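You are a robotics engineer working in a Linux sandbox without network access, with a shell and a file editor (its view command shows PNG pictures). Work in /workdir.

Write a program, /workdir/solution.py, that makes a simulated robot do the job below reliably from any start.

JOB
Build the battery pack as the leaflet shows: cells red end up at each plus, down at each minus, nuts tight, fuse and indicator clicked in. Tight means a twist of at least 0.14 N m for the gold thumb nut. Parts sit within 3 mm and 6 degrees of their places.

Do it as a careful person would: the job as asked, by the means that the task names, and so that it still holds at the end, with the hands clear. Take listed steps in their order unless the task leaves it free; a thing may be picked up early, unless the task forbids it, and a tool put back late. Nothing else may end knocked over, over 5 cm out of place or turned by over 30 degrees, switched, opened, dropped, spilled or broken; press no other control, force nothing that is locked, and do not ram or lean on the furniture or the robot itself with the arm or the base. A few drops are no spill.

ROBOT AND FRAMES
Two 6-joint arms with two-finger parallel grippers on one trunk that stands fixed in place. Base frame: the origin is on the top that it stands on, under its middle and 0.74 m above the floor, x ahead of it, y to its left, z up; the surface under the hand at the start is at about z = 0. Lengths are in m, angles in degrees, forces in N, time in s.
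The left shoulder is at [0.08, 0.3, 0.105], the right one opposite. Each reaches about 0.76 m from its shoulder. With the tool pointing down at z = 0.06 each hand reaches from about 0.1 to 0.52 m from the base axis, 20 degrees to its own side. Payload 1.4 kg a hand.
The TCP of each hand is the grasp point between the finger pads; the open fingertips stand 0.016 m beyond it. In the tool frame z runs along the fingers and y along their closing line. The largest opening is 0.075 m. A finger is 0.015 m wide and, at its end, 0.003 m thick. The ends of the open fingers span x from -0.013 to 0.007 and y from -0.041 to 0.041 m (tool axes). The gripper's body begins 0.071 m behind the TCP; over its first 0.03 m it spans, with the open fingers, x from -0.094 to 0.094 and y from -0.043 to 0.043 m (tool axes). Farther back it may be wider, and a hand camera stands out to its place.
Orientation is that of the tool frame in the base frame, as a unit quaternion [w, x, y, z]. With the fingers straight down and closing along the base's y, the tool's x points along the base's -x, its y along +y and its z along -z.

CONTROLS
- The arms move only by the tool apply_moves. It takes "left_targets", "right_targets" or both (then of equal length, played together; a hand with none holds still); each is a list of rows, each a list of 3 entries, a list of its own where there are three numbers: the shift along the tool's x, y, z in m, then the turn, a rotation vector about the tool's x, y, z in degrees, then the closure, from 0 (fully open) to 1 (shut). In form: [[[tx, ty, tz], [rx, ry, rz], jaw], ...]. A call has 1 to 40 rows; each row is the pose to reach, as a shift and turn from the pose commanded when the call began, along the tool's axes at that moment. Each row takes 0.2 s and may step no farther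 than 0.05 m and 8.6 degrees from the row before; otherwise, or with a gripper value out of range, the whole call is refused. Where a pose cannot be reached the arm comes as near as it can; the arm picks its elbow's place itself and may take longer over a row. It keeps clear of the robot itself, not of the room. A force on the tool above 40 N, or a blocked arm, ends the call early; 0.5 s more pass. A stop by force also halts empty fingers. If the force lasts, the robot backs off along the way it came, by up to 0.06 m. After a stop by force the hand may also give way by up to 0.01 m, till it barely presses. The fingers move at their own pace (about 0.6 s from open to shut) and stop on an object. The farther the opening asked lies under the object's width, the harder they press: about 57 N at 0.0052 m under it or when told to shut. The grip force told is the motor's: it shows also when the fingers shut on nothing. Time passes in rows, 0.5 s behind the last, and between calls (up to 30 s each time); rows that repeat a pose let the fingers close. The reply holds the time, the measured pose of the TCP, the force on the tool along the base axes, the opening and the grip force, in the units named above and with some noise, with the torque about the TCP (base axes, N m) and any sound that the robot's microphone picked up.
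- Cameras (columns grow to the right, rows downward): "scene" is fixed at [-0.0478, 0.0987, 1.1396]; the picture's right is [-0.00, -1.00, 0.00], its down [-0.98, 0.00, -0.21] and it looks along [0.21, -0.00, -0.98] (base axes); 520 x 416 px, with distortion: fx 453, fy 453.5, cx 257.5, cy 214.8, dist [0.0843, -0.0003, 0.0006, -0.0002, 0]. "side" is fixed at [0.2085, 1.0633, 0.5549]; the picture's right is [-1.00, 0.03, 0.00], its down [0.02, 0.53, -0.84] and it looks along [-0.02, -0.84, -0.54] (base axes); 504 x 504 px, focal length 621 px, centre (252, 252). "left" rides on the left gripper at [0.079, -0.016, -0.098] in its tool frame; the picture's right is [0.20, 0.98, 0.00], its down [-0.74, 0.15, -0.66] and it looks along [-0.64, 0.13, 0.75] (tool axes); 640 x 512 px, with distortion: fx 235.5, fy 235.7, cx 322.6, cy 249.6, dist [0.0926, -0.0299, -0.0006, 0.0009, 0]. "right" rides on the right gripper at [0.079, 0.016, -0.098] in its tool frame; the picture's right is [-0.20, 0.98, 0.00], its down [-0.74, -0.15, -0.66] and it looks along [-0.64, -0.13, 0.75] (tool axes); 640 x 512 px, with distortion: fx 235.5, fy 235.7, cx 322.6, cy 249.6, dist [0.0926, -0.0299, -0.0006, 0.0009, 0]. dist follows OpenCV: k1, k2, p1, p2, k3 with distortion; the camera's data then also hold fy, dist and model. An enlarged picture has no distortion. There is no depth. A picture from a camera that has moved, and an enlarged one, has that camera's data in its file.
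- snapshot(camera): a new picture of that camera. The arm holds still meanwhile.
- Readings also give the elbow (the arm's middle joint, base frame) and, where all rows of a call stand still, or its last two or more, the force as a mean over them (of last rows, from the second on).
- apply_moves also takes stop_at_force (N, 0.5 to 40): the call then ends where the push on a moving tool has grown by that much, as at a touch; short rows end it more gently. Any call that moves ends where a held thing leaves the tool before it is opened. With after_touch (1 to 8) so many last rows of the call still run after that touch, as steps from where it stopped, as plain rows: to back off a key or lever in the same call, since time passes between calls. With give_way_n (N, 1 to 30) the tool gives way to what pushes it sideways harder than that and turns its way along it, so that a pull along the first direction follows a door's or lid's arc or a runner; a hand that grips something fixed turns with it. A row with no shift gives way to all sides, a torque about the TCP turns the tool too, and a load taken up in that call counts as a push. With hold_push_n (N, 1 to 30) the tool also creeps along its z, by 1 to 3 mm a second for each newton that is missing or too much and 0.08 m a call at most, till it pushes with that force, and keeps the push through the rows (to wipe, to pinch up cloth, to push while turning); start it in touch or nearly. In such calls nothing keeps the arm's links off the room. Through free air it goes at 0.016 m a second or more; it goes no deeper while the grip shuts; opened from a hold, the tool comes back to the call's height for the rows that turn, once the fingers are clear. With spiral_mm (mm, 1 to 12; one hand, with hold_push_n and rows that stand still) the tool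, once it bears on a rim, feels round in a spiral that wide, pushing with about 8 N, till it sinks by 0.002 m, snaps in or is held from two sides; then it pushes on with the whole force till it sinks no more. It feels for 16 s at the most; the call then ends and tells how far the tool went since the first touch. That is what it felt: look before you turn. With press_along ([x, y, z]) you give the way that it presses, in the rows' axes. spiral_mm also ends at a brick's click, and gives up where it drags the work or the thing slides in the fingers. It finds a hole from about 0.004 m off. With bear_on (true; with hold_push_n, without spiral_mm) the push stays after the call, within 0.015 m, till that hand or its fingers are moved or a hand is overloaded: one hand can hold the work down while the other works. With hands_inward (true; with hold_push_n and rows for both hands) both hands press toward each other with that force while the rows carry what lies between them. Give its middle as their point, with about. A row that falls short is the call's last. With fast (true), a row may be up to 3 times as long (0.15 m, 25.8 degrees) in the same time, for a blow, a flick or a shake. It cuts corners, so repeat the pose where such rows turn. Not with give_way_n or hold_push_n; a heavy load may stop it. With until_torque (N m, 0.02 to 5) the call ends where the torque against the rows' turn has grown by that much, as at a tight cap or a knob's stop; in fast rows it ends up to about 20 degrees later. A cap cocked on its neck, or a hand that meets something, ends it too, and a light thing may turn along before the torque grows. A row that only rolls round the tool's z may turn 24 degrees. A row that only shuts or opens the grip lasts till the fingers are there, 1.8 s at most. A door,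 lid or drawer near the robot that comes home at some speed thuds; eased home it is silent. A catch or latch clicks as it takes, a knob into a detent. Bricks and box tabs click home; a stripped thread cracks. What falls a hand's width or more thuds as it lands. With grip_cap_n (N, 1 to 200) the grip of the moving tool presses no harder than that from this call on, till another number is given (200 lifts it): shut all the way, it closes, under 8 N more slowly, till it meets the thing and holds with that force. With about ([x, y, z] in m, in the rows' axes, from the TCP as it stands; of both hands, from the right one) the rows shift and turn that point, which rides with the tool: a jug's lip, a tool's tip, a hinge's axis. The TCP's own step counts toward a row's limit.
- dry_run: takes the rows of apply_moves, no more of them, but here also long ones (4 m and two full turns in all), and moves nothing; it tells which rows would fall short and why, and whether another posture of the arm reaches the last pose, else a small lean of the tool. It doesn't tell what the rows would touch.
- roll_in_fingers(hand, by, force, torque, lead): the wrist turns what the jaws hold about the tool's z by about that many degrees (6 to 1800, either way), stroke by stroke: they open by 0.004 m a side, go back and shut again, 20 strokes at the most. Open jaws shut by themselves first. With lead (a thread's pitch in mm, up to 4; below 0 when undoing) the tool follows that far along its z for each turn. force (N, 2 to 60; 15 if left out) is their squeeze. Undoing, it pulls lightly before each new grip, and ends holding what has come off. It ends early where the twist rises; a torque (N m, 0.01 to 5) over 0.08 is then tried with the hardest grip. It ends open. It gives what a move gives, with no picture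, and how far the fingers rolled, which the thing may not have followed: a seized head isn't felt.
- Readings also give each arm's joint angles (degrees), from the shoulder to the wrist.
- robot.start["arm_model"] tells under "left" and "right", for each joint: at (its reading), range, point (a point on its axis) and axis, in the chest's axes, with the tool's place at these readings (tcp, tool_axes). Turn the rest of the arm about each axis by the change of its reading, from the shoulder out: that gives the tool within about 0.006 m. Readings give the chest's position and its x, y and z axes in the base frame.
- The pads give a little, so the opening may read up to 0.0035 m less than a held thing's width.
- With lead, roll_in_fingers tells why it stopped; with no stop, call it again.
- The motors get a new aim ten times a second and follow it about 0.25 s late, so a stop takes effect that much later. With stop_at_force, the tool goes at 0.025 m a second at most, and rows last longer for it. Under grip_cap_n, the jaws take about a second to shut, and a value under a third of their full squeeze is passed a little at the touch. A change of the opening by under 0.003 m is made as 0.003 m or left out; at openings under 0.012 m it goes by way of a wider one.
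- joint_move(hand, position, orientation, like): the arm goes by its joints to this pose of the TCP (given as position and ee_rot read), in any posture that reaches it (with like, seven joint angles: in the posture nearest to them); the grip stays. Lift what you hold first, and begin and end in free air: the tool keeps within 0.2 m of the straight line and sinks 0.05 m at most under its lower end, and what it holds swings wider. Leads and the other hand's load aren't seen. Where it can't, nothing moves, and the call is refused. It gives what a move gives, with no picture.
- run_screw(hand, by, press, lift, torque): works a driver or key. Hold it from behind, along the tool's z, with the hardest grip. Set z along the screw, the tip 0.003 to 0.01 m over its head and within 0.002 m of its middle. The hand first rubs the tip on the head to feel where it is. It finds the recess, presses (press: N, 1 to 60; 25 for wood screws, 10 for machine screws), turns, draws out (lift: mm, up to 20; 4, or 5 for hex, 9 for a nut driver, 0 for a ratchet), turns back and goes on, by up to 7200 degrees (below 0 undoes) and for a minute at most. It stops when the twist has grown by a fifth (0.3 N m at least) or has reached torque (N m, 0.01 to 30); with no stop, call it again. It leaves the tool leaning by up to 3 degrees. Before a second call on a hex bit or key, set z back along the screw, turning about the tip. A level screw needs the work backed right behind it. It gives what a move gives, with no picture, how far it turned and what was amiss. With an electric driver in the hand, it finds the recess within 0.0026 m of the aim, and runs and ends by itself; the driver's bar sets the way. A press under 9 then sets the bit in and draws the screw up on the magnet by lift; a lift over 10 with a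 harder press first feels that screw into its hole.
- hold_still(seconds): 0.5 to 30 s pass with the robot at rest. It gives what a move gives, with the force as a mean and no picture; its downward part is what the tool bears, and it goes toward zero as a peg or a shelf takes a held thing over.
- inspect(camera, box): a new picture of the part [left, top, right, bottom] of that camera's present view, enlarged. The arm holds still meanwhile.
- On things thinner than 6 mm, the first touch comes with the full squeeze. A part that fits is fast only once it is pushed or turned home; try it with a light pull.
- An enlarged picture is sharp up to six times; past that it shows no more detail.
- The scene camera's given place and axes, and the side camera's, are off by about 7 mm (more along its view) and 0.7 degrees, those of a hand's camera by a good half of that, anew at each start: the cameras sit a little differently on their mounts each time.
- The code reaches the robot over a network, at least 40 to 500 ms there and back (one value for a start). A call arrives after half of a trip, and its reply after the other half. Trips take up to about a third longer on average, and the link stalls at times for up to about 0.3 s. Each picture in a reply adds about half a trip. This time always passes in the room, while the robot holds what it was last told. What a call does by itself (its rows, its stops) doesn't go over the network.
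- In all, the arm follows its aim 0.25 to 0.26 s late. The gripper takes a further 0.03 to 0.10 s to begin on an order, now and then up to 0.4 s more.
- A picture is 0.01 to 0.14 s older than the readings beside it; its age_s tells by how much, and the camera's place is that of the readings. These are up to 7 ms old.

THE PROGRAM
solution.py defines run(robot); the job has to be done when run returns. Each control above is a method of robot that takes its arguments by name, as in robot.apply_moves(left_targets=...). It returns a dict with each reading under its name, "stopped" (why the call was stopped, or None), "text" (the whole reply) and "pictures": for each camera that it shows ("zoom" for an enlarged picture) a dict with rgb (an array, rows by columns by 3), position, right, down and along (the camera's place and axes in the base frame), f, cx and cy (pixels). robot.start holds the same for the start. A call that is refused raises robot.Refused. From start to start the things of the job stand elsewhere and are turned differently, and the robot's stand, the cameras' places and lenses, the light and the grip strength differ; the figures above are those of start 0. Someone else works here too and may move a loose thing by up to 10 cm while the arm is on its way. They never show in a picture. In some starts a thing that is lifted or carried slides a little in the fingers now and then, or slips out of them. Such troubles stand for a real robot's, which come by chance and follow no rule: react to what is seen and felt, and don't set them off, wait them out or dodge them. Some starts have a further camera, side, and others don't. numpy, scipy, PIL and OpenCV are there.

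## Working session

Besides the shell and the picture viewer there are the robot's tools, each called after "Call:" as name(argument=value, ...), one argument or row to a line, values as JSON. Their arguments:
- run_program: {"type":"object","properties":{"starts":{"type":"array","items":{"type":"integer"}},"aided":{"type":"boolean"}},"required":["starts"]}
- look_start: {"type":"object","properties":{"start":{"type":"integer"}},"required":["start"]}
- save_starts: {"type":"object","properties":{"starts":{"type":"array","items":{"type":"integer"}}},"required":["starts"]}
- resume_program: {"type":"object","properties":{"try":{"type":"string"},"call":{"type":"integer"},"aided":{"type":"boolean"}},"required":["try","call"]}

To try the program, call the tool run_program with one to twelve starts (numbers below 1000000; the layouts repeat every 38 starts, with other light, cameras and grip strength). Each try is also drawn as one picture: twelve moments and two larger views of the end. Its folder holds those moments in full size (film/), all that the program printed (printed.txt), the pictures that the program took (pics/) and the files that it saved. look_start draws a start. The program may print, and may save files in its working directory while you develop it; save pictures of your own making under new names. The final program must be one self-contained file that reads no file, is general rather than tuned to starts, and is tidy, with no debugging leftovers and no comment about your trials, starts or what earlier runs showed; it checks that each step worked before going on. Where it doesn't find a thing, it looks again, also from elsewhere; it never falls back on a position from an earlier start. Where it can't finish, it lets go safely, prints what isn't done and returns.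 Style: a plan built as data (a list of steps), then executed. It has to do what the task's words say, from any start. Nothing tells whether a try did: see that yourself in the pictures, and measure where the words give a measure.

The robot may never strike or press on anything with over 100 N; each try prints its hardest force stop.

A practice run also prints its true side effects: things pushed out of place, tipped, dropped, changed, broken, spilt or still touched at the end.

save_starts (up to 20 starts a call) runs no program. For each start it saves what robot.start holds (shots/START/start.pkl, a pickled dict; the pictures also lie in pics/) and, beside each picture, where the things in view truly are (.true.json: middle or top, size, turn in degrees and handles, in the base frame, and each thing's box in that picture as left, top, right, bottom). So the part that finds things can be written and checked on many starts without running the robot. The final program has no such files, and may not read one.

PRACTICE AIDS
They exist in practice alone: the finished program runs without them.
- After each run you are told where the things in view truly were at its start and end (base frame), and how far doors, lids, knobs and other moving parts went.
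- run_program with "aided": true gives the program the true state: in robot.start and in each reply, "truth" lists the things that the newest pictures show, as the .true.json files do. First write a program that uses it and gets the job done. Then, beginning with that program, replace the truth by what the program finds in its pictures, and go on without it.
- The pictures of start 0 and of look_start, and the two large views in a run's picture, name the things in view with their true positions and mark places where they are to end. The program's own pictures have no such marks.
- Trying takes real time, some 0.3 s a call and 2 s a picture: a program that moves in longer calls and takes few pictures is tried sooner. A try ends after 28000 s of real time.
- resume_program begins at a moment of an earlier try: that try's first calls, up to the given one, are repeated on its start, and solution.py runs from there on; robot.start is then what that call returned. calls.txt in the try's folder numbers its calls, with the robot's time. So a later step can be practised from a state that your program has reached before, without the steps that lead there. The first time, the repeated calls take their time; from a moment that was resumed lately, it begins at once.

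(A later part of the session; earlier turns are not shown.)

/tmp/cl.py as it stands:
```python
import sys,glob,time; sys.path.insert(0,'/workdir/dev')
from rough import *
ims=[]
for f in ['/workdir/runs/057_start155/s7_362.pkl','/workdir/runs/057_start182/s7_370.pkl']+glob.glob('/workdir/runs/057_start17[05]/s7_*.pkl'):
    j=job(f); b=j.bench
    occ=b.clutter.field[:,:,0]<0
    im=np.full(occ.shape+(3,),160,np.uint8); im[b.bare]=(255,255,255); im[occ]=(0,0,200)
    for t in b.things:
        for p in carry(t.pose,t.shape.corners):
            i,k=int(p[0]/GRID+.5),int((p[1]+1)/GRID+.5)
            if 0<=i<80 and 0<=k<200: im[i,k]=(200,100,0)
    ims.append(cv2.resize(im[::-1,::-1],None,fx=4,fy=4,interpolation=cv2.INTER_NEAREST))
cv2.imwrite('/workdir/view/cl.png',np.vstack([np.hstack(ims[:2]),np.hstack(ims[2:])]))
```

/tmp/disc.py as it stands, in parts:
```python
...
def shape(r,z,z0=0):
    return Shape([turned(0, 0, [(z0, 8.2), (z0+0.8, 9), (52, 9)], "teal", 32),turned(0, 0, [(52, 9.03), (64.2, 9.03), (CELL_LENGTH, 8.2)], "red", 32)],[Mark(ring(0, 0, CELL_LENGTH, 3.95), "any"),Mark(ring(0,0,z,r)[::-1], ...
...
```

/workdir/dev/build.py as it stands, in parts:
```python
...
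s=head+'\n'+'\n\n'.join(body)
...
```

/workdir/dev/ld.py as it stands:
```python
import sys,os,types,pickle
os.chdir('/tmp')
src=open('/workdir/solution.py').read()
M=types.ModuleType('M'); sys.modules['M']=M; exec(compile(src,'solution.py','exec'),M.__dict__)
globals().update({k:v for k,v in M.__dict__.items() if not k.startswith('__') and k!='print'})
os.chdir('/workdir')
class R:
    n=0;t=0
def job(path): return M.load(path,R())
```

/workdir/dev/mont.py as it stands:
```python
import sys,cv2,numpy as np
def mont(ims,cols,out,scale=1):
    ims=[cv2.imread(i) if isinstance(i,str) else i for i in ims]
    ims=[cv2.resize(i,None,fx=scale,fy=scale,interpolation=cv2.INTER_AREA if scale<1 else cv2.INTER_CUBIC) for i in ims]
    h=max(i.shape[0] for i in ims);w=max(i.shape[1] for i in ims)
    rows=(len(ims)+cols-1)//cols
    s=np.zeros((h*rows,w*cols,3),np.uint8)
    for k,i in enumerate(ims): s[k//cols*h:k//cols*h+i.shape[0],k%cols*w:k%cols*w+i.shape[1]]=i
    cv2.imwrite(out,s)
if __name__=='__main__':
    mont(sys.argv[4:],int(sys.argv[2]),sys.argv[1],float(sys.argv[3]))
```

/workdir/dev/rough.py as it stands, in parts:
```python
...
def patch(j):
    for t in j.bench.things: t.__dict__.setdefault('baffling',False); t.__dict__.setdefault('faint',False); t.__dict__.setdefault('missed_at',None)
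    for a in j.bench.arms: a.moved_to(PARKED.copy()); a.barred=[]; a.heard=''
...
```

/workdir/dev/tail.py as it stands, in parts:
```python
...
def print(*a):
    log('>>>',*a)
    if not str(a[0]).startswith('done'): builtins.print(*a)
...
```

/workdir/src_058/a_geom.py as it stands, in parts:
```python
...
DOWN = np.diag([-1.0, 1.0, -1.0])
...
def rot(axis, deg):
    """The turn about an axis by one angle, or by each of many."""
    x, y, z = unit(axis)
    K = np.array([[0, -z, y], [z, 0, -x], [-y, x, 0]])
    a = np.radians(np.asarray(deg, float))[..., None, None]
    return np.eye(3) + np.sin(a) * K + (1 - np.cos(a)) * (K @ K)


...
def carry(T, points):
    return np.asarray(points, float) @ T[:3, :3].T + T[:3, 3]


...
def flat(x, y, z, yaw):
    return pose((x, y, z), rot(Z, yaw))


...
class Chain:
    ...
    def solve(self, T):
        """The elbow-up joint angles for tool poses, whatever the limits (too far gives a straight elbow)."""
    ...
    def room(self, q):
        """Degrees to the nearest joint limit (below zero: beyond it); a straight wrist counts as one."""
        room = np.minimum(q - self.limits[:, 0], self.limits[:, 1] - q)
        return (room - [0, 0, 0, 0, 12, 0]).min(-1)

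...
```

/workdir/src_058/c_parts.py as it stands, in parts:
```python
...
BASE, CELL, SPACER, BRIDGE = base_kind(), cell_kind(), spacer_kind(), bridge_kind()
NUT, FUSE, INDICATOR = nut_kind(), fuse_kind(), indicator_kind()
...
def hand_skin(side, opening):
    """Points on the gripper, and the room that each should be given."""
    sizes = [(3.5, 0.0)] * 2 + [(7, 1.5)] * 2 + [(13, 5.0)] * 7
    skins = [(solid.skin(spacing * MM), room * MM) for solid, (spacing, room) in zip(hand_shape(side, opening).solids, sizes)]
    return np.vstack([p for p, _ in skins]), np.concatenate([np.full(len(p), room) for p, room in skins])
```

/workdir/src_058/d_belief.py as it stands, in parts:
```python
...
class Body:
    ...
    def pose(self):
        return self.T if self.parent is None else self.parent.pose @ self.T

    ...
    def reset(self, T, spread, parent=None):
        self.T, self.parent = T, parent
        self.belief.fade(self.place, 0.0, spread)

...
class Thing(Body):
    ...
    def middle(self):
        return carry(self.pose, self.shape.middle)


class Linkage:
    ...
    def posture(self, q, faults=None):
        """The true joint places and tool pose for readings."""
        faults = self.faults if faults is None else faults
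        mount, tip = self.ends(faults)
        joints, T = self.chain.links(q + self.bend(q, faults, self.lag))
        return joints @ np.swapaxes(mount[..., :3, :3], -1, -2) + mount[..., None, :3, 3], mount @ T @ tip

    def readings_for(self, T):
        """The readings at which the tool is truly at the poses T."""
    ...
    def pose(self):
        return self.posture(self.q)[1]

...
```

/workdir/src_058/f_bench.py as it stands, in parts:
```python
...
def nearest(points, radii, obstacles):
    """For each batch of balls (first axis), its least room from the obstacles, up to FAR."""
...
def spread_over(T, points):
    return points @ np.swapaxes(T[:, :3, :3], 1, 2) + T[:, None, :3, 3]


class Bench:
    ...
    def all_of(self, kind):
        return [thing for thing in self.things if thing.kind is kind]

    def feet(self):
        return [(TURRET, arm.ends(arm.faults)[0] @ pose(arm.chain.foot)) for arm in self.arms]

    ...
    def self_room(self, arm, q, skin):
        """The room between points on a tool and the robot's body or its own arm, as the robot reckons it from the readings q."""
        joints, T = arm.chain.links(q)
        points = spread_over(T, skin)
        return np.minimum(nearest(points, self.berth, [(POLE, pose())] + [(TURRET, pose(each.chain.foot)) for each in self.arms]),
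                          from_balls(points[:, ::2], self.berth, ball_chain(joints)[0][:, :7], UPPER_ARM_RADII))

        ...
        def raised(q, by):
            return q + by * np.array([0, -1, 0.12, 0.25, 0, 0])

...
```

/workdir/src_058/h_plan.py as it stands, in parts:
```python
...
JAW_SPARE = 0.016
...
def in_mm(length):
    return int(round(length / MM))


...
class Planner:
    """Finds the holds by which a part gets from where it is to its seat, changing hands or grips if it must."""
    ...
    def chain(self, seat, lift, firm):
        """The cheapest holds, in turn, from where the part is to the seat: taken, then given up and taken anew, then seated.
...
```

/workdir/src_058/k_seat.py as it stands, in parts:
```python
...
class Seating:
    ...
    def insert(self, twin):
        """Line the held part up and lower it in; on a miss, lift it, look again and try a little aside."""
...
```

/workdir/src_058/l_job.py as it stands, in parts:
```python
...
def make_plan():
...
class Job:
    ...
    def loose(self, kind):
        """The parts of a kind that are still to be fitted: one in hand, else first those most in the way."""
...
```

```bash
cd /workdir; cat dev/tail.py | head -120; cat > /tmp/p195.py <<'E'
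import sys,glob,time; sys.path.insert(0,'/workdir/dev')
from rough import *
for f in ['s1_136','s3_206','s5_319','s7_415','s9_580','s10_746','s11_1222']:
    j=job('/workdir/runs/058_start195/%s.pkl'%f); b=j.bench
    print(f,[(f[1][:3,3]*1000).round() for f in b.feet()], (b.all_of(BASE)[0].pose[:3,3]*1000).round(), (j.eyes.cameras['scene'].pose[:3,3]*1000).round())
E
OMP_NUM_THREADS=1 python3 /tmp/p195.py; cat src/d_belief.py
```

```text
# ---- development logging (not part of the final program)
import pickle,time,sys,traceback,builtins
np.set_printoptions(precision=2,suppress=True,linewidth=200)
_log=open('log.txt','w'); _R=[None]; _T0=time.time()
def log(*a): builtins.print('c%d t%.0f'%((_R[0].n,_R[0].t) if _R[0] else (0,0)),*a,file=_log,flush=True)
def print(*a):
    log('>>>',*a)
    if not str(a[0]).startswith('done'): builtins.print(*a)
KINDS=[BASE,CELL,SPACER,BRIDGE,NUT,FUSE,INDICATOR,LEAFLET,TRAY,HOLDER,REST]
class Count:
    def __init__(s,robot,n=0): s._r=robot; s.n=n; s.start=robot.start; s.Refused=robot.Refused; s.t=0
    def __getattr__(s,k):
        f=getattr(s._r,k)
        def g(**a):
            r=f(**a); s.n+=1; s.t=r.get('t',s.t)
            odd={} if k=='dry_run' else {k:v for k,v in r.items() if not k.startswith(('left_','right_','chest','t','pictures','left joints','right joints','stopped','zoom')) and 'times; it' not in k and 'so far' not in k}
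            if odd or r.get('stopped'): log('   !!',k,odd,r.get('stopped'))
            return r
        return g
def save(obj,robot,path):
    class P(pickle.Pickler):
        def persistent_id(_,o):
            if o is robot: return 'robot'
            for i,k in enumerate(KINDS):
                if o is k: return ('k',i)
                if o is k.shape: return ('s',i)
            if isinstance(o,type) and globals().get(o.__name__) is o: return ('c',o.__name__)
    P(open(path,'wb')).dump((obj,robot.n))
def load(path,robot):
    class P(pickle.Unpickler):
        def persistent_load(_,p): return robot if p=='robot' else globals()[p[1]] if p[0]=='c' else KINDS[p[1]] if p[0]=='k' else KINDS[p[1]].shape
    obj,robot.n=P(open(path,'rb')).load(); return obj
def _draw(view,shape,T,others,im,col=(0,255,0)):
    if im is None: im=np.ascontiguousarray(view.rgb[:,:,::-1])
    p=outlines(view,shape,T,others,spacing=6)[0]
    if len(p):
      for u,v in view.pixels(carry(T,p)): cv2.circle(im,(int(round(u*8)),int(round(v*8))),6,col,-1,cv2.LINE_AA,3)
    return im
_look=Hands.look
_quiet=False
def look(s,arm,things,points=None,*more,**kw):
    if _quiet: return _look(s,arm,things,points,*more,**kw)
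    e=s.eyes; side=arm.side; m=e.measure; out=[]; st={}
    def measure(v,th,d):
        before=inv(e.cameras[side].pose)@th.pose; f=m(v,th,d); now=inv(e.cameras[side].pose)@th.pose; st['v']=v; st[th]=f
        c=th.shape.middle; dd=(carry(now,c)-carry(before,c))*1000
        if th in things[:2] or th is things[-1] or f.count>=25 and (th.kind is BRIDGE or f.score<.6): out.append('%s %.2f/%d d%.1f a%.1f'%(th.kind.name[:3],f.score,f.count,np.linalg.norm(dd),gap(now,before)[1]))
        return f
    e.measure=measure
    try: r=_look(s,arm,things,points,*more,**kw)
    finally: del e.measure
    im=None; n=s.bench.robot.n
    for th in things: im=_draw(st['v'],th.shape,inv(e.cameras[side].pose)@th.pose,e.hiders_for(side,[th]),im)
    cv2.imwrite('v%04d.jpg'%n,im); log('    look',side[0],'; '.join(out))
    return r
Hands.look=look
_efit=Eyes.fit
def efit(s,view,thing,extra,riders=()):
    fit=_efit(s,view,thing,extra,riders); frame=s.relation(view,thing)
    if riders and fit.score<.65: log('      pack %.2f/%d off %.1f'%(fit.score,fit.count,gap(frame.T,fit.T)[0]*1000))
    if fit.count>=25 and fit.score<0.6 and not riders:
        v=copy.copy(view); v.smooth=None; v.rgb=cv2.imencode('.png',view.rgb)[1]; v.arms=v.spots=None
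        hid=[([x.corners for x in sh.solids],T,g) for sh,T,g in s.hiders_for(view.name,[thing])]
        pickle.dump((v.__dict__,thing.kind.name,frame.T,s.belief.spread(frame)+extra,hid,fit.score),open('m%04d_%s.pkl'%(s.robot.n,thing.kind.name[:3]),'wb'))
    return fit
Eyes.fit=efit
def _name(h):
    T=h.grip.T; return '%s%s%+d@%d'%(h.arm.side[0].upper(),'f'*int(h.grip.width<.01),round(math.degrees(math.atan2(-T[0,2]-T[1,2],-T[2,2]))),(T@[0,0,.012,1])[0 if h.grip.width==.03 else 2]*1000)
_chain=Planner.chain
def chain(s,*a):
    t=time.time(); c=_chain(s,*a); log('  plan',s.kind.name,s.thing.pose[:3,3]*1000,_name(c[0])+''.join(('~' if g.in_air else '_')+_name(t) for g,t in zip(c[1:-1:2],c[2::2])),'rough'*c[0].grip.rough,'%.1f %.0fs'%(getattr(s,'total',0),time.time()-t)); return c
Planner.chain=chain
Seating.note=lambda s,tag,h,x: log('   ',tag,'%.1f %.2f'%(h*1000,x*1000),'F',s.arm.force)
Screwing.note=lambda s,a,tw: log('    stroke %d h %.2f'%(a,s.height()*1000),np.array(tw),s.arm.side[0],'yaw %.1f'%math.degrees(math.atan2(s.nut.parent.pose[1,0],s.nut.parent.pose[0,0])),s.tight,'push',s.push,'tilt %.0f'%angle(s.grasp[:3,2],-Z),'dz %.1f %.1f'%(getattr(s,'dz',0),(s.arm.pose-s.tool(s.first,0))[2,3]*1000))
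_cb=Screwing.come_level
def cb(s,at,rise,w):
    if rise==0.004: s.dz=(s.arm.pose-s.tool(at,0))[2,3]*1000
    _cb(s,at,rise,w)
Screwing.come_level=cb
_lap=Screwing.look_at_pack
def lap(s):
    global _quiet
    _quiet=True
    try: _lap(s)
    finally: _quiet=False
Screwing.look_at_pack=lap
def _fnote(s,kind,clue,found):
    if found: log('  find',kind.name,clue[0],found[0].view.name,' '.join('%.2f@%.2f,%.2f'%(x.merit,*(x.view.pose@x.fit.T)[:2,3]) for x in found[:4]))
Finder.note=_fnote
_search=Finder.search
def search(s,views):
    new=_search(s,views); v=views[-1]; v.pose=s.eyes.cameras[v.name].pose; im=np.ascontiguousarray(v.rgb[:,:,::-1])
    for th in s.bench.things: im=_draw(v,th.shape,inv(v.pose)@th.pose,s.hiders(v,th),im)
    cv2.imwrite('f%04d.jpg'%s.bench.robot.n,im); log('  found',[t.kind.name for t in new],'missing',[k.name for k in s.missing()]); return new
Finder.search=search
_balk=Arm.balks_at
def balk(s,aims):
    r=_balk(s,aims)
    if r: log('   !! balk',s.side,len(r),r[0],s.chain.tool(r[0])[:3,3]*1000)
    return r
Arm.balks_at=balk
_cf=Eyes.check_fingers
def cf(s,arm):
    r=_cf(s,arm); log('    fingers',arm.side,r,offset(CAMERA_MOUNTS[arm.side],arm.camera.T)*([1000]*3+[57.3]*3)); return r
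Eyes.check_fingers=cf
_grasp=Hands.grasp
def grasp(s,hold,thing,*a):
    _grasp(s,hold,thing,*a); log('    gripped w %.1f F %.0f'%(hold.arm.width*1000,hold.arm.reply[hold.arm.side+'_grip_force']))
Hands.grasp=grasp
_carry=Job.carry_out
def carry_out(s,step):
    k=[x.text for x in make_plan()].index(step.text); log('STEP',k,step.text,'real %.0f'%(time.time()-_T0))
    if s.mapped: save(s,s.robot,'s%d_%d.pkl'%(k,s.robot.n))
    _carry(s,step)
Job.carry_out=carry_out
_run=run
def run(robot):
    robot=_R[0]=Count(robot)
    try: _run(robot)
    except Exception: log(traceback.format_exc()); raise
s1_136 [array([ 61., 302.,  -2.]), array([  71., -307.,    1.])] [309. -34.   0.] [ -55.   82. 1045.]
s3_206 [array([ 63., 303.,  -1.]), array([  72., -306.,   -1.])] [310. -34.   0.] [ -53.   82. 1045.]
s5_319 [array([ 62., 301.,  -1.]), array([  72., -305.,   -1.])] [309. -34.   0.] [ -52.   81. 1045.]
s7_415 [array([ 63., 301.,  -1.]), array([  72., -305.,   -0.])] [310. -34.   0.] [ -52.   81. 1044.]
s9_580 [array([ 62., 299.,  -2.]), array([  76., -306.,   -2.])] [312. -34.  -0.] [ -52.   79. 1043.]
s10_746 [array([ 61., 295.,  -1.]), array([  76., -310.,   -6.])] [311. -37.  -0.] [ -51.   76. 1044.]
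s11_1222 [array([ 69., 275.,  -2.]), array([  77., -331.,   -5.])] [318. -61.  -0.] [ -47.   63. 1044.]
from c_parts import *

# ------------------------------------------- what is known, and how well

class Frame:
    """A pose, and how each unknown of the belief nudges it."""

    def __init__(self, T, J):
        self.T, self.J = T, J

    def __matmul__(self, other):
        return Frame(self.T @ other.T, adjoint(inv(other.T)) @ self.J + other.J)

    def inverse(self):
        return Frame(inv(self.T), -adjoint(self.T) @ self.J)


class Belief:
    """One Kalman filter over the arms' faults and the poses of cameras and things."""

    def __init__(self):
        self.P = np.zeros((0, 0))
        self.members = []

    def join(self, member, spread):
        first = len(self.P)
        self.P = block_diag(self.P, spread)
        self.members.append(member)
        return slice(first, len(self.P))

    def spread(self, frame):
        return frame.J @ self.P @ frame.J.T

    def fade(self, place, kept, fresh):
        self.P[place] *= kept
        self.P[:, place] *= kept
        self.P[place, place] += fresh

    def surprise(self, frame, fit):
        """How many standard deviations a fit would drag the belief."""
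        S = self.spread(frame)
        y = np.linalg.solve(np.eye(6) + fit.information @ S, fit.pull - fit.information @ offset(fit.T, frame.T))
        return math.sqrt(max(y @ S @ y, 0))

    def learn(self, relation, fit):
        """Take in a fit of the frame that relation() gives."""
        total = np.zeros(len(self.P))
        for _ in range(3):
            frame = relation()
            PJ = self.P @ frame.J.T
            gain = PJ @ np.linalg.inv(np.eye(6) + fit.information @ frame.J @ PJ)
            step = gain @ (fit.pull - fit.information @ (offset(fit.T, frame.T) - frame.J @ total)) - total
            for member in self.members:
                member.correct(step[member.place])
            total += step
        self.P -= gain @ fit.information @ PJ.T
        self.P = (self.P + self.P.T) / 2


class Body:
    """Something with an uncertain pose, on the table or riding on a parent."""

    def __init__(self, belief, T, spread, parent=None):
        self.belief, self.T, self.parent = belief, T, parent
        self.place = belief.join(self, spread)

    @property
    def pose(self):
        return self.T if self.parent is None else self.parent.pose @ self.T

    def frame(self):
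        J = np.zeros((6, len(self.belief.P)))
        J[:, self.place] = np.eye(6)
        return Frame(self.T, J) if self.parent is None else self.parent.frame() @ Frame(self.T, J)

    def correct(self, step):
        self.T = nudge(self.T, step)

    def loosen(self, spread):
        self.belief.fade(self.place, 1.0, spread)

    def reset(self, T, spread, parent=None):
        self.T, self.parent = T, parent
        self.belief.fade(self.place, 0.0, spread)

    def attach(self, parent):
        """Ride on another parent from now on, keeping what is known."""
        own = self.frame() if parent is None else parent.frame().inverse() @ self.frame()
        A = np.eye(len(self.belief.P))
        A[self.place] = own.J
        self.belief.P = A @ self.belief.P @ A.T
        self.T, self.parent = own.T, parent


class Thing(Body):
    """A thing on the bench; step is the step of the plan by which it was fitted, bound_for the one whose seat it was last over.

    One that was missed in a picture and then found in that same place is faint: it stands out little from what is round it."""

    def __init__(self, belief, kind, T, spread, parent=None):
        super().__init__(belief, T, spread, parent)
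        self.kind, self.shape = kind, kind.shape
        self.step = self.bound_for = self.missed_at = None
        self.examined = self.faint = self.baffling = False
        self.seen_from = []

    @property
    def middle(self):
        return carry(self.pose, self.shape.middle)


class Linkage:
    """Where an arm's tool truly is, for what its motors read."""

    MOUNT, ZERO, SAG, PLAY, TIP, SLACK = (slice(k, k + 6) for k in range(0, 36, 6))
    SLACK_SPREAD = spread_of(0.35, 0.1)
    PLAY_WIDTH = 0.16

    def __init__(self, belief, chain):
        self.belief, self.chain = belief, chain
        self.faults = np.zeros(36)
        self.faults[self.SAG] = [0, 0.02, 0.02, 0.4, 0.4, 0.2]
        self.faults[self.PLAY][0] = 0.15
        joints = np.r_[2, 1.5, 2, 2.5, 2, 2, 0, 0.06, 0.08, 0.4, 0.4, 0.4, 0.08, 0.04, 0.04, 0.06, 0.08, 0.1]
        self.place = belief.join(self, block_diag(spread_of((12, 12, 8), 1.0), np.diag(joints ** 2),
                                                  spread_of(2.0, 0.4), self.SLACK_SPREAD))
        self.q, self.lag = None, np.zeros(6)

    def correct(self, step):
        self.faults += step

    def moved_to(self, q):
        """Follow a new reading: the gears' play trails the motion, and what no fault explains changes with it."""
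        if self.q is not None:
            self.lag = np.clip(self.lag + (q - self.q) / self.PLAY_WIDTH, -1, 1)
            way = np.abs(q - self.q).max()
            kept = math.exp(-way / 40 - min(way, 0.3) / 6)
            self.faults[self.SLACK] *= kept
            self.belief.fade(slice(self.place.stop - 6, self.place.stop), kept, (1 - kept ** 2) * self.SLACK_SPREAD)
        self.q = q

    def ends(self, faults):
        """The true poses of the arm's foot and of the tool on its flange."""
        def step(v):
            return pose(v[..., :3], Rotation.from_rotvec(v[..., 3:]).as_matrix())

        foot = pose(self.chain.foot)
        return foot @ step(faults[..., self.MOUNT]) @ inv(foot), step(faults[..., self.TIP] + faults[..., self.SLACK])

    def bend(self, q, faults, lag):
        return faults[..., self.ZERO] + faults[..., self.SAG] * self.chain.loads(q) - faults[..., self.PLAY] * lag

    def posture(self, q, faults=None):
        """The true joint places and tool pose for readings."""
        faults = self.faults if faults is None else faults
        mount, tip = self.ends(faults)
        joints, T = self.chain.links(q + self.bend(q, faults, self.lag))
        return joints @ np.swapaxes(mount[..., :3, :3], -1, -2) + mount[..., None, :3, 3], mount @ T @ tip

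    def readings_for(self, T):
        """The readings at which the tool is truly at the poses T."""
        mount, tip = self.ends(self.faults)
        true = self.chain.solve(inv(mount) @ T @ inv(tip))
        q = true - self.bend(true - self.faults[self.ZERO], self.faults, self.lag)
        q = true - self.bend(q, self.faults, self.lag)
        lag = np.where(np.abs(q - self.q) > 0.04, np.sign(q - self.q), self.lag)
        return q + self.faults[self.PLAY] * (lag - self.lag)

    @property
    def pose(self):
        return self.posture(self.q)[1]

    def frame(self):
        T = self.pose
        D = inv(T) @ self.posture(self.q, self.faults + 1e-6 * np.eye(36))[1]
        J = np.zeros((6, len(self.belief.P)))
        J[:, self.place] = np.c_[D[:, :3, 3], D[:, 2, 1], D[:, 0, 2], D[:, 1, 0]].T / 1e-6
        return Frame(T, J)
```

```bash
cd /workdir; cat > /tmp/p195.py <<'E'
import sys,glob,time; sys.path.insert(0,'/workdir/dev')
from rough import *
j=job('/workdir/runs/058_start195/s11_1222.pkl'); patch(j); b=j.bench; step=make_plan()[11]
th=j.loose(FUSE)[0]
for yaw in (89,):
  th.reset(flat(0.119,0.278,0,yaw)@FUSE.rests[0],np.eye(6)*1e-8)
  p=Planner(b,th); b.berth=-0.003
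  corners=carry(th.pose,th.shape.corners); print(corners.min(0),corners.max(0))
  res=[]
  for arm in b.arms:
    for y,t,s in itertools.product(range(0,360,10),range(-80,81,10),(0,15,-15,30,-30)):
        R=rot(Z,y)@rot(Y,t)@rot(X,s)@DOWN
        width=np.ptp(corners@R[:,1]); o=in_mm(width+JAW_SPARE)
        skin,mg=hand_skin(arm.side,o)
        T=pose(np.r_[th.middle[:2],0.006],R)@pose((0,0,-0.014))
        low=(carry(T,skin)[:,2]-mg).min(); T=raised(T,max(0.001-low,0))
        if low<-0.004: continue
        q=arm.chain.solve(T); r=arm.chain.room(q)
        if r>0:
            q=arm.readings_for(T)[None]
            J,TT=arm.posture(q); pts=spread_over(TT,skin)
            res.append((round(float(b.room(arm,q,o,p.obstacles)[0])*1000,1),arm.side,y,t,s,round(float(r),1),o,'table %.1f feet %.1f self %.1f'%((pts[...,2]-mg).min()*1000,nearest(pts,0,b.feet())[0]*1000,b.self_room(arm,q,skin)[0]*1000),q.round()))
  res.sort(key=lambda r:-r[0]); print(len(res))
  for r in res[:8]: print(r)
  for r in [r for r in res if r[1]=='right'][:4]: print(r)
E
OMP_NUM_THREADS=1 python3 /tmp/p195.py; grep -n "find fuse" runs/058_start195/log.txt | tail -12 | cut -c1-150; python3 dev/mont.py view/m.png 3 0.8 runs/058_start195/f1295.jpg runs/058_start195/f1450.jpg runs/058_start195/f1655.jpg runs/058_start195/f1302.jpg runs/058_start195/f1346.jpg runs/058_start195/f1662.jpg
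```

```text
[0.11 0.26 0.  ] [0.13 0.29 0.01]
558
(1.0, 'left', 30, 20, 15, 21.1, 47, 'table 1.0 feet -4.0 self 4.9', array([[ -5.,  -8., 145.,  66.,  96.,  23.]]))
(1.0, 'left', 30, 30, 15, 20.0, 47, 'table 1.0 feet -3.1 self 4.0', array([[ -8.,   4., 141.,  67.,  94.,  18.]]))
(-0.2, 'left', 40, 30, 15, 20.2, 47, 'table 1.0 feet -7.2 self 1.6', array([[-15.,   4., 142.,  67.,  93.,  21.]]))
(-0.5, 'left', 20, 20, 15, 21.3, 46, 'table 1.0 feet -0.1 self -0.5', array([[  2.,  -8., 145.,  66.,  97.,  20.]]))
(-1.1, 'left', 40, 20, 15, 21.0, 47, 'table 1.0 feet -8.1 self 0.8', array([[-11.,  -8., 145.,  67.,  95.,  26.]]))
(-2.2, 'left', 30, 10, 15, 21.3, 47, 'table 1.0 feet -4.8 self -2.2', array([[  0., -19., 148.,  66.,  99.,  29.]]))
(-2.4, 'left', 20, 10, 15, 21.8, 46, 'table 1.0 feet -3.0 self -2.4', array([[  6., -20., 149.,  66., 100.,  25.]]))
(-4.2, 'left', 50, 30, 15, 20.3, 48, 'table 1.0 feet -11.2 self -2.6', array([[-22.,   3., 142.,  67.,  91.,  23.]]))
(-12.3, 'right', 340, 10, 15, 15.6, 47, 'table -2.6 feet -17.8 self -12.3', array([[80., 74., 13., 72., 82., 98.]]))
(-14.1, 'right', 340, 20, 15, 18.0, 47, 'table 0.2 feet -8.5 self -14.1', array([[77., 76., 13., 69., 72., 99.]]))
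(-15.2, 'right', 340, 30, 15, 17.5, 47, 'table 0.9 feet -8.1 self -15.2', array([[ 75.,  69.,  31.,  57.,  62., 100.]]))
(-18.8, 'right', 140, -50, 0, 24.1, 47, 'table 0.7 feet -13.0 self -18.8', array([[ 77.,  69.,  29.,  50.,  45., -56.]]))
478:c1606 t1628   find fuse orange side 0.66@0.22,-0.68 0.66@0.24,-0.69 0.65@0.24,-0.68 0.63@0.22,-0.71
479:c1606 t1628   find fuse vivid side 0.57@0.05,0.35 0.50@0.05,0.35 0.43@0.05,0.35 0.43@0.04,0.34
484:c1650 t1651   find fuse orange side 0.76@0.30,-0.58 0.65@0.29,-0.55 0.60@0.05,0.35 0.57@0.27,-0.55
486:c1655 t1666   find fuse orange right 0.72@0.30,-0.66 0.58@0.28,-0.65 0.47@0.27,-0.67 0.39@0.27,-0.66
492:c1690 t1694   find fuse orange scene 0.63@0.38,0.14 0.61@0.38,0.14 0.51@0.40,0.16 0.46@0.40,0.16
494:c1699 t1694   find fuse orange left 0.57@0.30,-0.72 0.56@0.26,-0.72 0.51@0.27,-0.63 0.49@0.29,-0.72
496:c1708 t1694   find fuse orange right 0.63@0.10,0.28 0.60@0.13,0.28 0.60@0.13,0.28 0.59@0.11,0.24
497:c1708 t1694   find fuse vivid right 0.63@0.10,0.28 0.60@0.13,0.27 0.59@0.11,0.24 0.54@0.11,0.24
499:c1717 t1694   find fuse orange side 0.61@0.22,-0.70 0.57@0.22,-0.70 0.57@0.23,-0.69 0.55@0.06,0.34
500:c1717 t1694   find fuse vivid side 0.47@0.05,0.34 0.45@0.05,0.34 0.39@0.07,0.33 0.37@0.05,0.34
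502:c1730 t1710   find fuse orange scene 0.63@0.38,0.14 0.61@0.38,0.14 0.51@0.40,0.16 0.46@0.40,0.16
506:c1757 t1710   find fuse orange side 0.72@0.33,-0.57 0.62@0.34,-0.58 0.54@0.05,0.34 0.51@0.07,0.33
```

View /workdir/view/m.png

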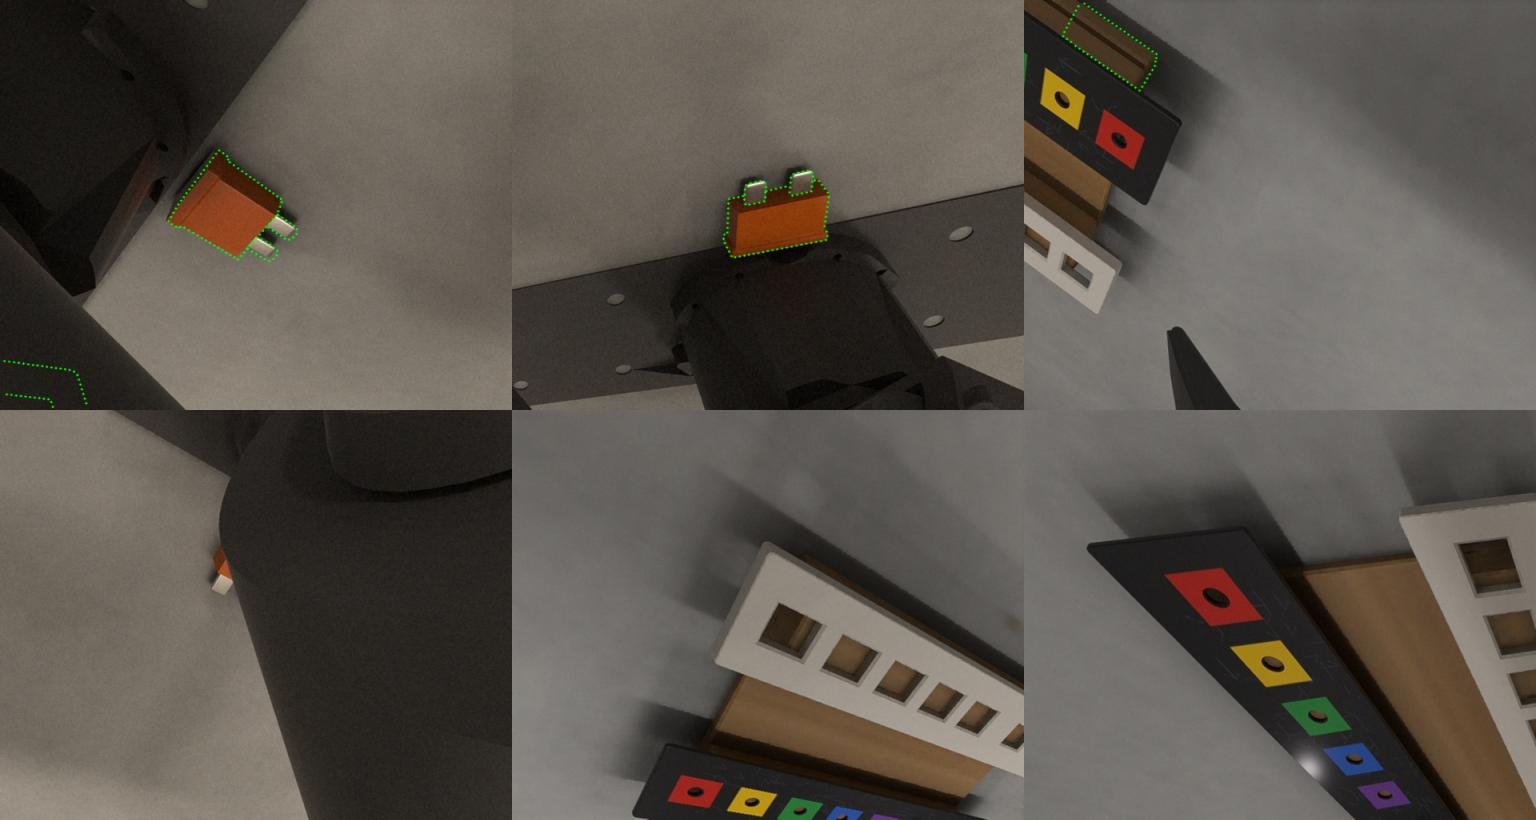

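```bash
cd /workdir; sed -i "s#^for f in .*#for f in ['/workdir/runs/058_start195/s11_1222.pkl']+glob.glob('/workdir/runs/058_start21[679]/s7_*.pkl')+glob.glob('/workdir/runs/058_start22[27]/s7_*.pkl'):#; s#np.vstack(\[np.hstack(ims\[:2\]),np.hstack(ims\[2:\])\])#np.vstack([np.hstack(ims[k:k+2]) for k in (0,2,4)])#" /tmp/cl.py; OMP_NUM_THREADS=1 python3 /tmp/cl.py; ls runs/058_start195/f00*.jpg; python3 dev/mont.py view/m.png 2 0.45 $(ls runs/058_start195/f00*.jpg | head -2); sed -n 1,202p src/g_eyes.py
```

```text
runs/058_start195/f0028.jpg
runs/058_start195/f0078.jpg
runs/058_start195/f0081.jpg
import itertools

from f_bench import *

# ------------------------------------------------------------------ looking

FINEST = 5000.0
FAINT_FIT, GOOD_FIT, SURE_FIT, FINE_FIT = 0.42, 0.6, 0.7, 0.8
ABOVE_FINGERS = 240
LARGE = 0.05
BOX_CORNERS = np.array(list(itertools.product((-0.5, 0.5), repeat=3)))


def corners_of(things):
    return np.vstack([carry(thing.pose, thing.shape.corners) for thing in things])


def shows(fit, thing):
    return fit.count >= 25 and fit.score >= (FAINT_FIT if thing.faint else GOOD_FIT)


def joined(thing, riders):
    """The shape of a thing together with the parts that are fitted to it."""
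    return Shape(thing.shape.solids + [Solid(carry(inv(thing.pose) @ rider.pose, solid.corners) / MM, solid.cue)
                                       for rider in riders for solid in rider.shape.solids], thing.shape.marks)


def tempered(fit, shape):
    """A fit with the trust taken out that small errors of the shape and the lens don't allow."""
    ray = carry(fit.T, shape.middle)
    ray_own = fit.T[:3, :3].T @ unit(ray)
    floor = spread_of(0.1, 0.06 + 0.006 / shape.radius)
    floor[:3, :3] += np.outer(ray_own, ray_own) * (np.linalg.norm(ray) * 0.00008 / shape.radius) ** 2
    A = adjoint(pose(shape.middle))
    keep = np.linalg.inv(np.eye(6) + fit.information @ A @ floor @ A.T)
    information = keep @ fit.information
    return Fit(fit.T, (information + information.T) / 2, keep @ fit.pull, fit.score, fit.count)


class Eyes:
    """Takes pictures and tells the belief what they show."""

    def __init__(self, bench):
        self.bench, self.robot, self.belief = bench, bench.robot, bench.belief
        self.cameras = {arm.side: arm.camera for arm in bench.arms}
        self.lenses = {name: View(picture) for name, picture in self.robot.start["pictures"].items()}
        for name, view in self.lenses.items():
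            if name not in self.cameras:
                self.cameras[name] = Body(self.belief, view.told, spread_of((7, 7, 12), 0.7))

    def picture(self, name, box=None):
        if box is None:
            view = View(self.robot.snapshot(camera=name)["pictures"][name])
        else:
            view = View(self.robot.inspect(camera=name, box=box)["pictures"]["zoom"])
        for arm in self.bench.arms:
            if arm.side == name:
                arm.moved_to(arm.chain.solve(view.told @ inv(CAMERA_MOUNTS[name])))
        view.name, view.pose = name, self.cameras[name].pose
        return view

    def panorama(self, name, tiles=3):
        """All that a camera sees, pieced together from enlarged pictures."""
        size = self.lenses[name].size
        span = size / tiles + 6
        corners = np.array(list(itertools.product(np.linspace(0, 1, tiles), repeat=2))) * (size - 1 - span)
        views = [self.picture(name, [int(v) for v in np.r_[corner, corner + span]]) for corner in corners]
        f = views[len(views) // 2].f[0]
        low = np.min([-view.c / view.f * f for view in views], 0)
        high = np.max([(view.size - view.c) / view.f * f for view in views], 0)
        width, height = (high - low).astype(int)
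        total, weight = np.zeros((height, width, 3), np.float32), np.zeros((height, width, 1), np.float32)
        for view in views:
            warp = np.c_[np.diag(f / view.f), -view.c * f / view.f - low]
            share = cv2.distanceTransform(np.pad(np.ones(view.size[::-1] - 2, np.uint8), 1), cv2.DIST_C, 3)
            share = cv2.warpAffine(share, warp, (width, height))[..., None]
            total += cv2.warpAffine(view.rgb, warp, (width, height), borderMode=cv2.BORDER_REPLICATE) * share
            weight += share
        x, y, z, position = views[-1].told[:3].T
        whole = View({"rgb": np.where(weight > 0, total / np.maximum(weight, 1e-6), 128).astype(np.uint8), "position": position,
                      "right": x, "down": y, "along": z, "f": f, "cx": -low[0], "cy": -low[1]})
        whole.name, whole.pose = name, self.cameras[name].pose
        return whole

    def close_up(self, name, points, margin=0.008):
        """A picture of the part of a camera's view that holds the points."""
        lens = self.lenses[name]
        local = carry(inv(self.cameras[name].pose), points)
        uv = np.clip(lens.pixels(local), 0, lens.size - 1)
        per_metre = lens.f[0] / max(np.median(local[:, 2]), 0.05)
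        share = ((np.ptp(uv, axis=0) + 2 * margin * per_metre) / lens.size).max()
        size = lens.size * max(share, per_metre / FINEST, 1 / 6)
        if share > 0.9:
            return self.picture(name)
        corner = np.clip((uv.min(0) + uv.max(0) - size) / 2, 0, lens.size - 1 - size)
        return self.picture(name, [int(v) for v in np.r_[corner, corner + size]])

    def arm_hiders(self, arms, seer=None):
        found = []
        for arm in arms:
            hand = hand_shape(arm.side, arm.opening)
            if arm.side == seer:
                found.append((Shape(hand.solids[:8]), arm.pose, 0.0015))
            else:
                found += [(hand, arm.pose, 0.0015), (arm.limbs(), pose(), 0.0)]
        return found

    def hiders(self, things, arms, seer=None):
        """What may stand between a camera and things: shapes with their poses and margins."""
        return [(other.shape, other.pose, 0.0012) for other in self.bench.things
                if other not in things and gap(other.pose, things[0].pose)[0] < 0.3] + self.arm_hiders(arms, seer)

    def hiders_for(self, name, things):
        back = inv(self.cameras[name].pose)
        return [(shape, back @ T, grow) for shape, T, grow in self.hiders(things, self.bench.arms, name)]

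    def relation(self, view, thing):
        return self.cameras[view.name].frame().inverse() @ thing.frame()

    def fit(self, view, thing, doubt, riders=()):
        frame, shape = self.relation(view, thing), joined(thing, riders)
        return tempered(fit_shape(view, shape, frame.T, self.belief.spread(frame) + doubt,
                                  self.hiders_for(view.name, [thing, *riders])), shape)

    def learn(self, view, thing, fit):
        self.belief.learn(lambda: self.relation(view, thing), fit)
        view.pose = self.cameras[view.name].pose

    def measure(self, view, thing, doubts):
        """Find a thing in a picture; if it isn't where it was, allow in turn for the doubts about it."""
        best = None
        for k, doubt in enumerate(doubts):
            fit = self.fit(view, thing, doubt)
            if best is None or fit.score > best[0].score + 0.04:
                best = (fit, k)
            if fit.score > FINE_FIT:
                break
        fit, k = best
        if shows(fit, thing):
            for doubt in doubts if fit.score > FINE_FIT else doubts[:k + 1]:
                if self.belief.surprise(self.relation(view, thing), fit) > 4.5:
                    thing.loosen(doubt)
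            self.learn(view, thing, fit)
        return fit

    def follow_pack(self, view, little, more):
        """If the pack as a whole has gone by more than a little, learn roughly where to."""
        base, *riders = self.bench.pack()
        near = self.fit(view, base, little, riders)
        if near.score < FINE_FIT:
            far = self.fit(view, base, more, riders)
            if far.count >= 100 and far.score > max(near.score + 0.1, SURE_FIT):
                base.loosen(more)
                self.learn(view, base, Fit(far.T, far.information / 20, far.pull / 20))

    def check_fingers(self, arm):
        """Find where a hand's camera sits, from the fingers in its picture; True if they were seen well."""
        hand = hand_shape(arm.side, arm.opening)
        view = self.close_up(arm.side, carry(arm.pose, [[0, -0.055, -0.012], [0, 0.055, -0.012], [0, 0, 0.02]]))
        tips = Shape(hand.solids[:4] + [block(-20, 0, -70, -36, 90, 140, "none")])

        def relation():
            return arm.camera.frame().inverse() @ arm.frame()

        fit = fit_shape(view, tips, relation().T, self.belief.spread(relation()))
        if fit.score > SURE_FIT:
            self.belief.learn(relation, tempered(fit, Shape(hand.solids[:2])))
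        return fit.score > SURE_FIT

    def vantage(self, arm, things, unlike=()):
        """Readings from which an arm's camera sees things well, and from another side than the places unlike."""
        bench, lens, other = self.bench, self.lenses[arm.side], self.bench.other(arm)
        points = corners_of(things)
        middle = (points.min(0) + points.max(0)) / 2
        q = bench.rng.uniform([-100, -45, 50, 0, 45, -110], [100, 55, 140, 84, 135, 110], (40000, 6))
        tools = arm.posture(q)[1]
        cameras = tools @ arm.camera.T
        local = spread_over(inv(cameras), middle + np.ptp(points, axis=0) * BOX_CORNERS)
        uv = lens.pixels(local.reshape(-1, 3)).reshape(len(q), -1, 2)
        rays = cameras[:, :3, 3] - middle
        far = np.linalg.norm(rays, axis=1)
        merit = np.log(np.minimum(far, 0.2) / np.maximum(far, 0.2)) - np.abs(q - arm.q).max(1) / 400 - np.abs(rays[:, 2] / far - 0.65)
        for place in unlike:
            merit += np.log(np.minimum(np.linalg.norm(np.cross(rays, unit(place - middle)), axis=1) / far, 0.9))
        useful = ((local[..., 2].min(1) > 0.06) & lens.within(uv, 25).all(1) & (uv[..., 1].max(1) < ABOVE_FINGERS)
                  & (tools[:, 2, 3] > 0.11) & (arm.chain.room(q) > 4))
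        order = np.flatnonzero(useful)[np.argsort(-merit[useful])][:240]
        order = order[bench.own_room(arm, q[order], arm.opening) > 0.022] if len(order) else order
        best = (-np.inf, None)
        for k in order[:40]:
            if merit[k] < best[0]:
                break
            shares = []
            for thing in things:
                T = inv(cameras[k]) @ thing.pose
                hiders = [(shape, inv(cameras[k]) @ where, grow) for shape, where, grow in self.hiders([thing], [other])]
                seen, whole = (len(outlines(lens, thing.shape, T, before, 1.0)[0]) for before in (hiders, ()))
                shares.append(seen / max(whole, 1))
            best = max(best, (merit[k] + 1.5 * np.log(min(shares) + 1e-3), k), key=lambda option: option[0])
        if best[1] is None:
            raise Trouble(f"the {arm.side} hand's camera has no view of the {things[0].kind.name}")
        return q[best[1]]
```

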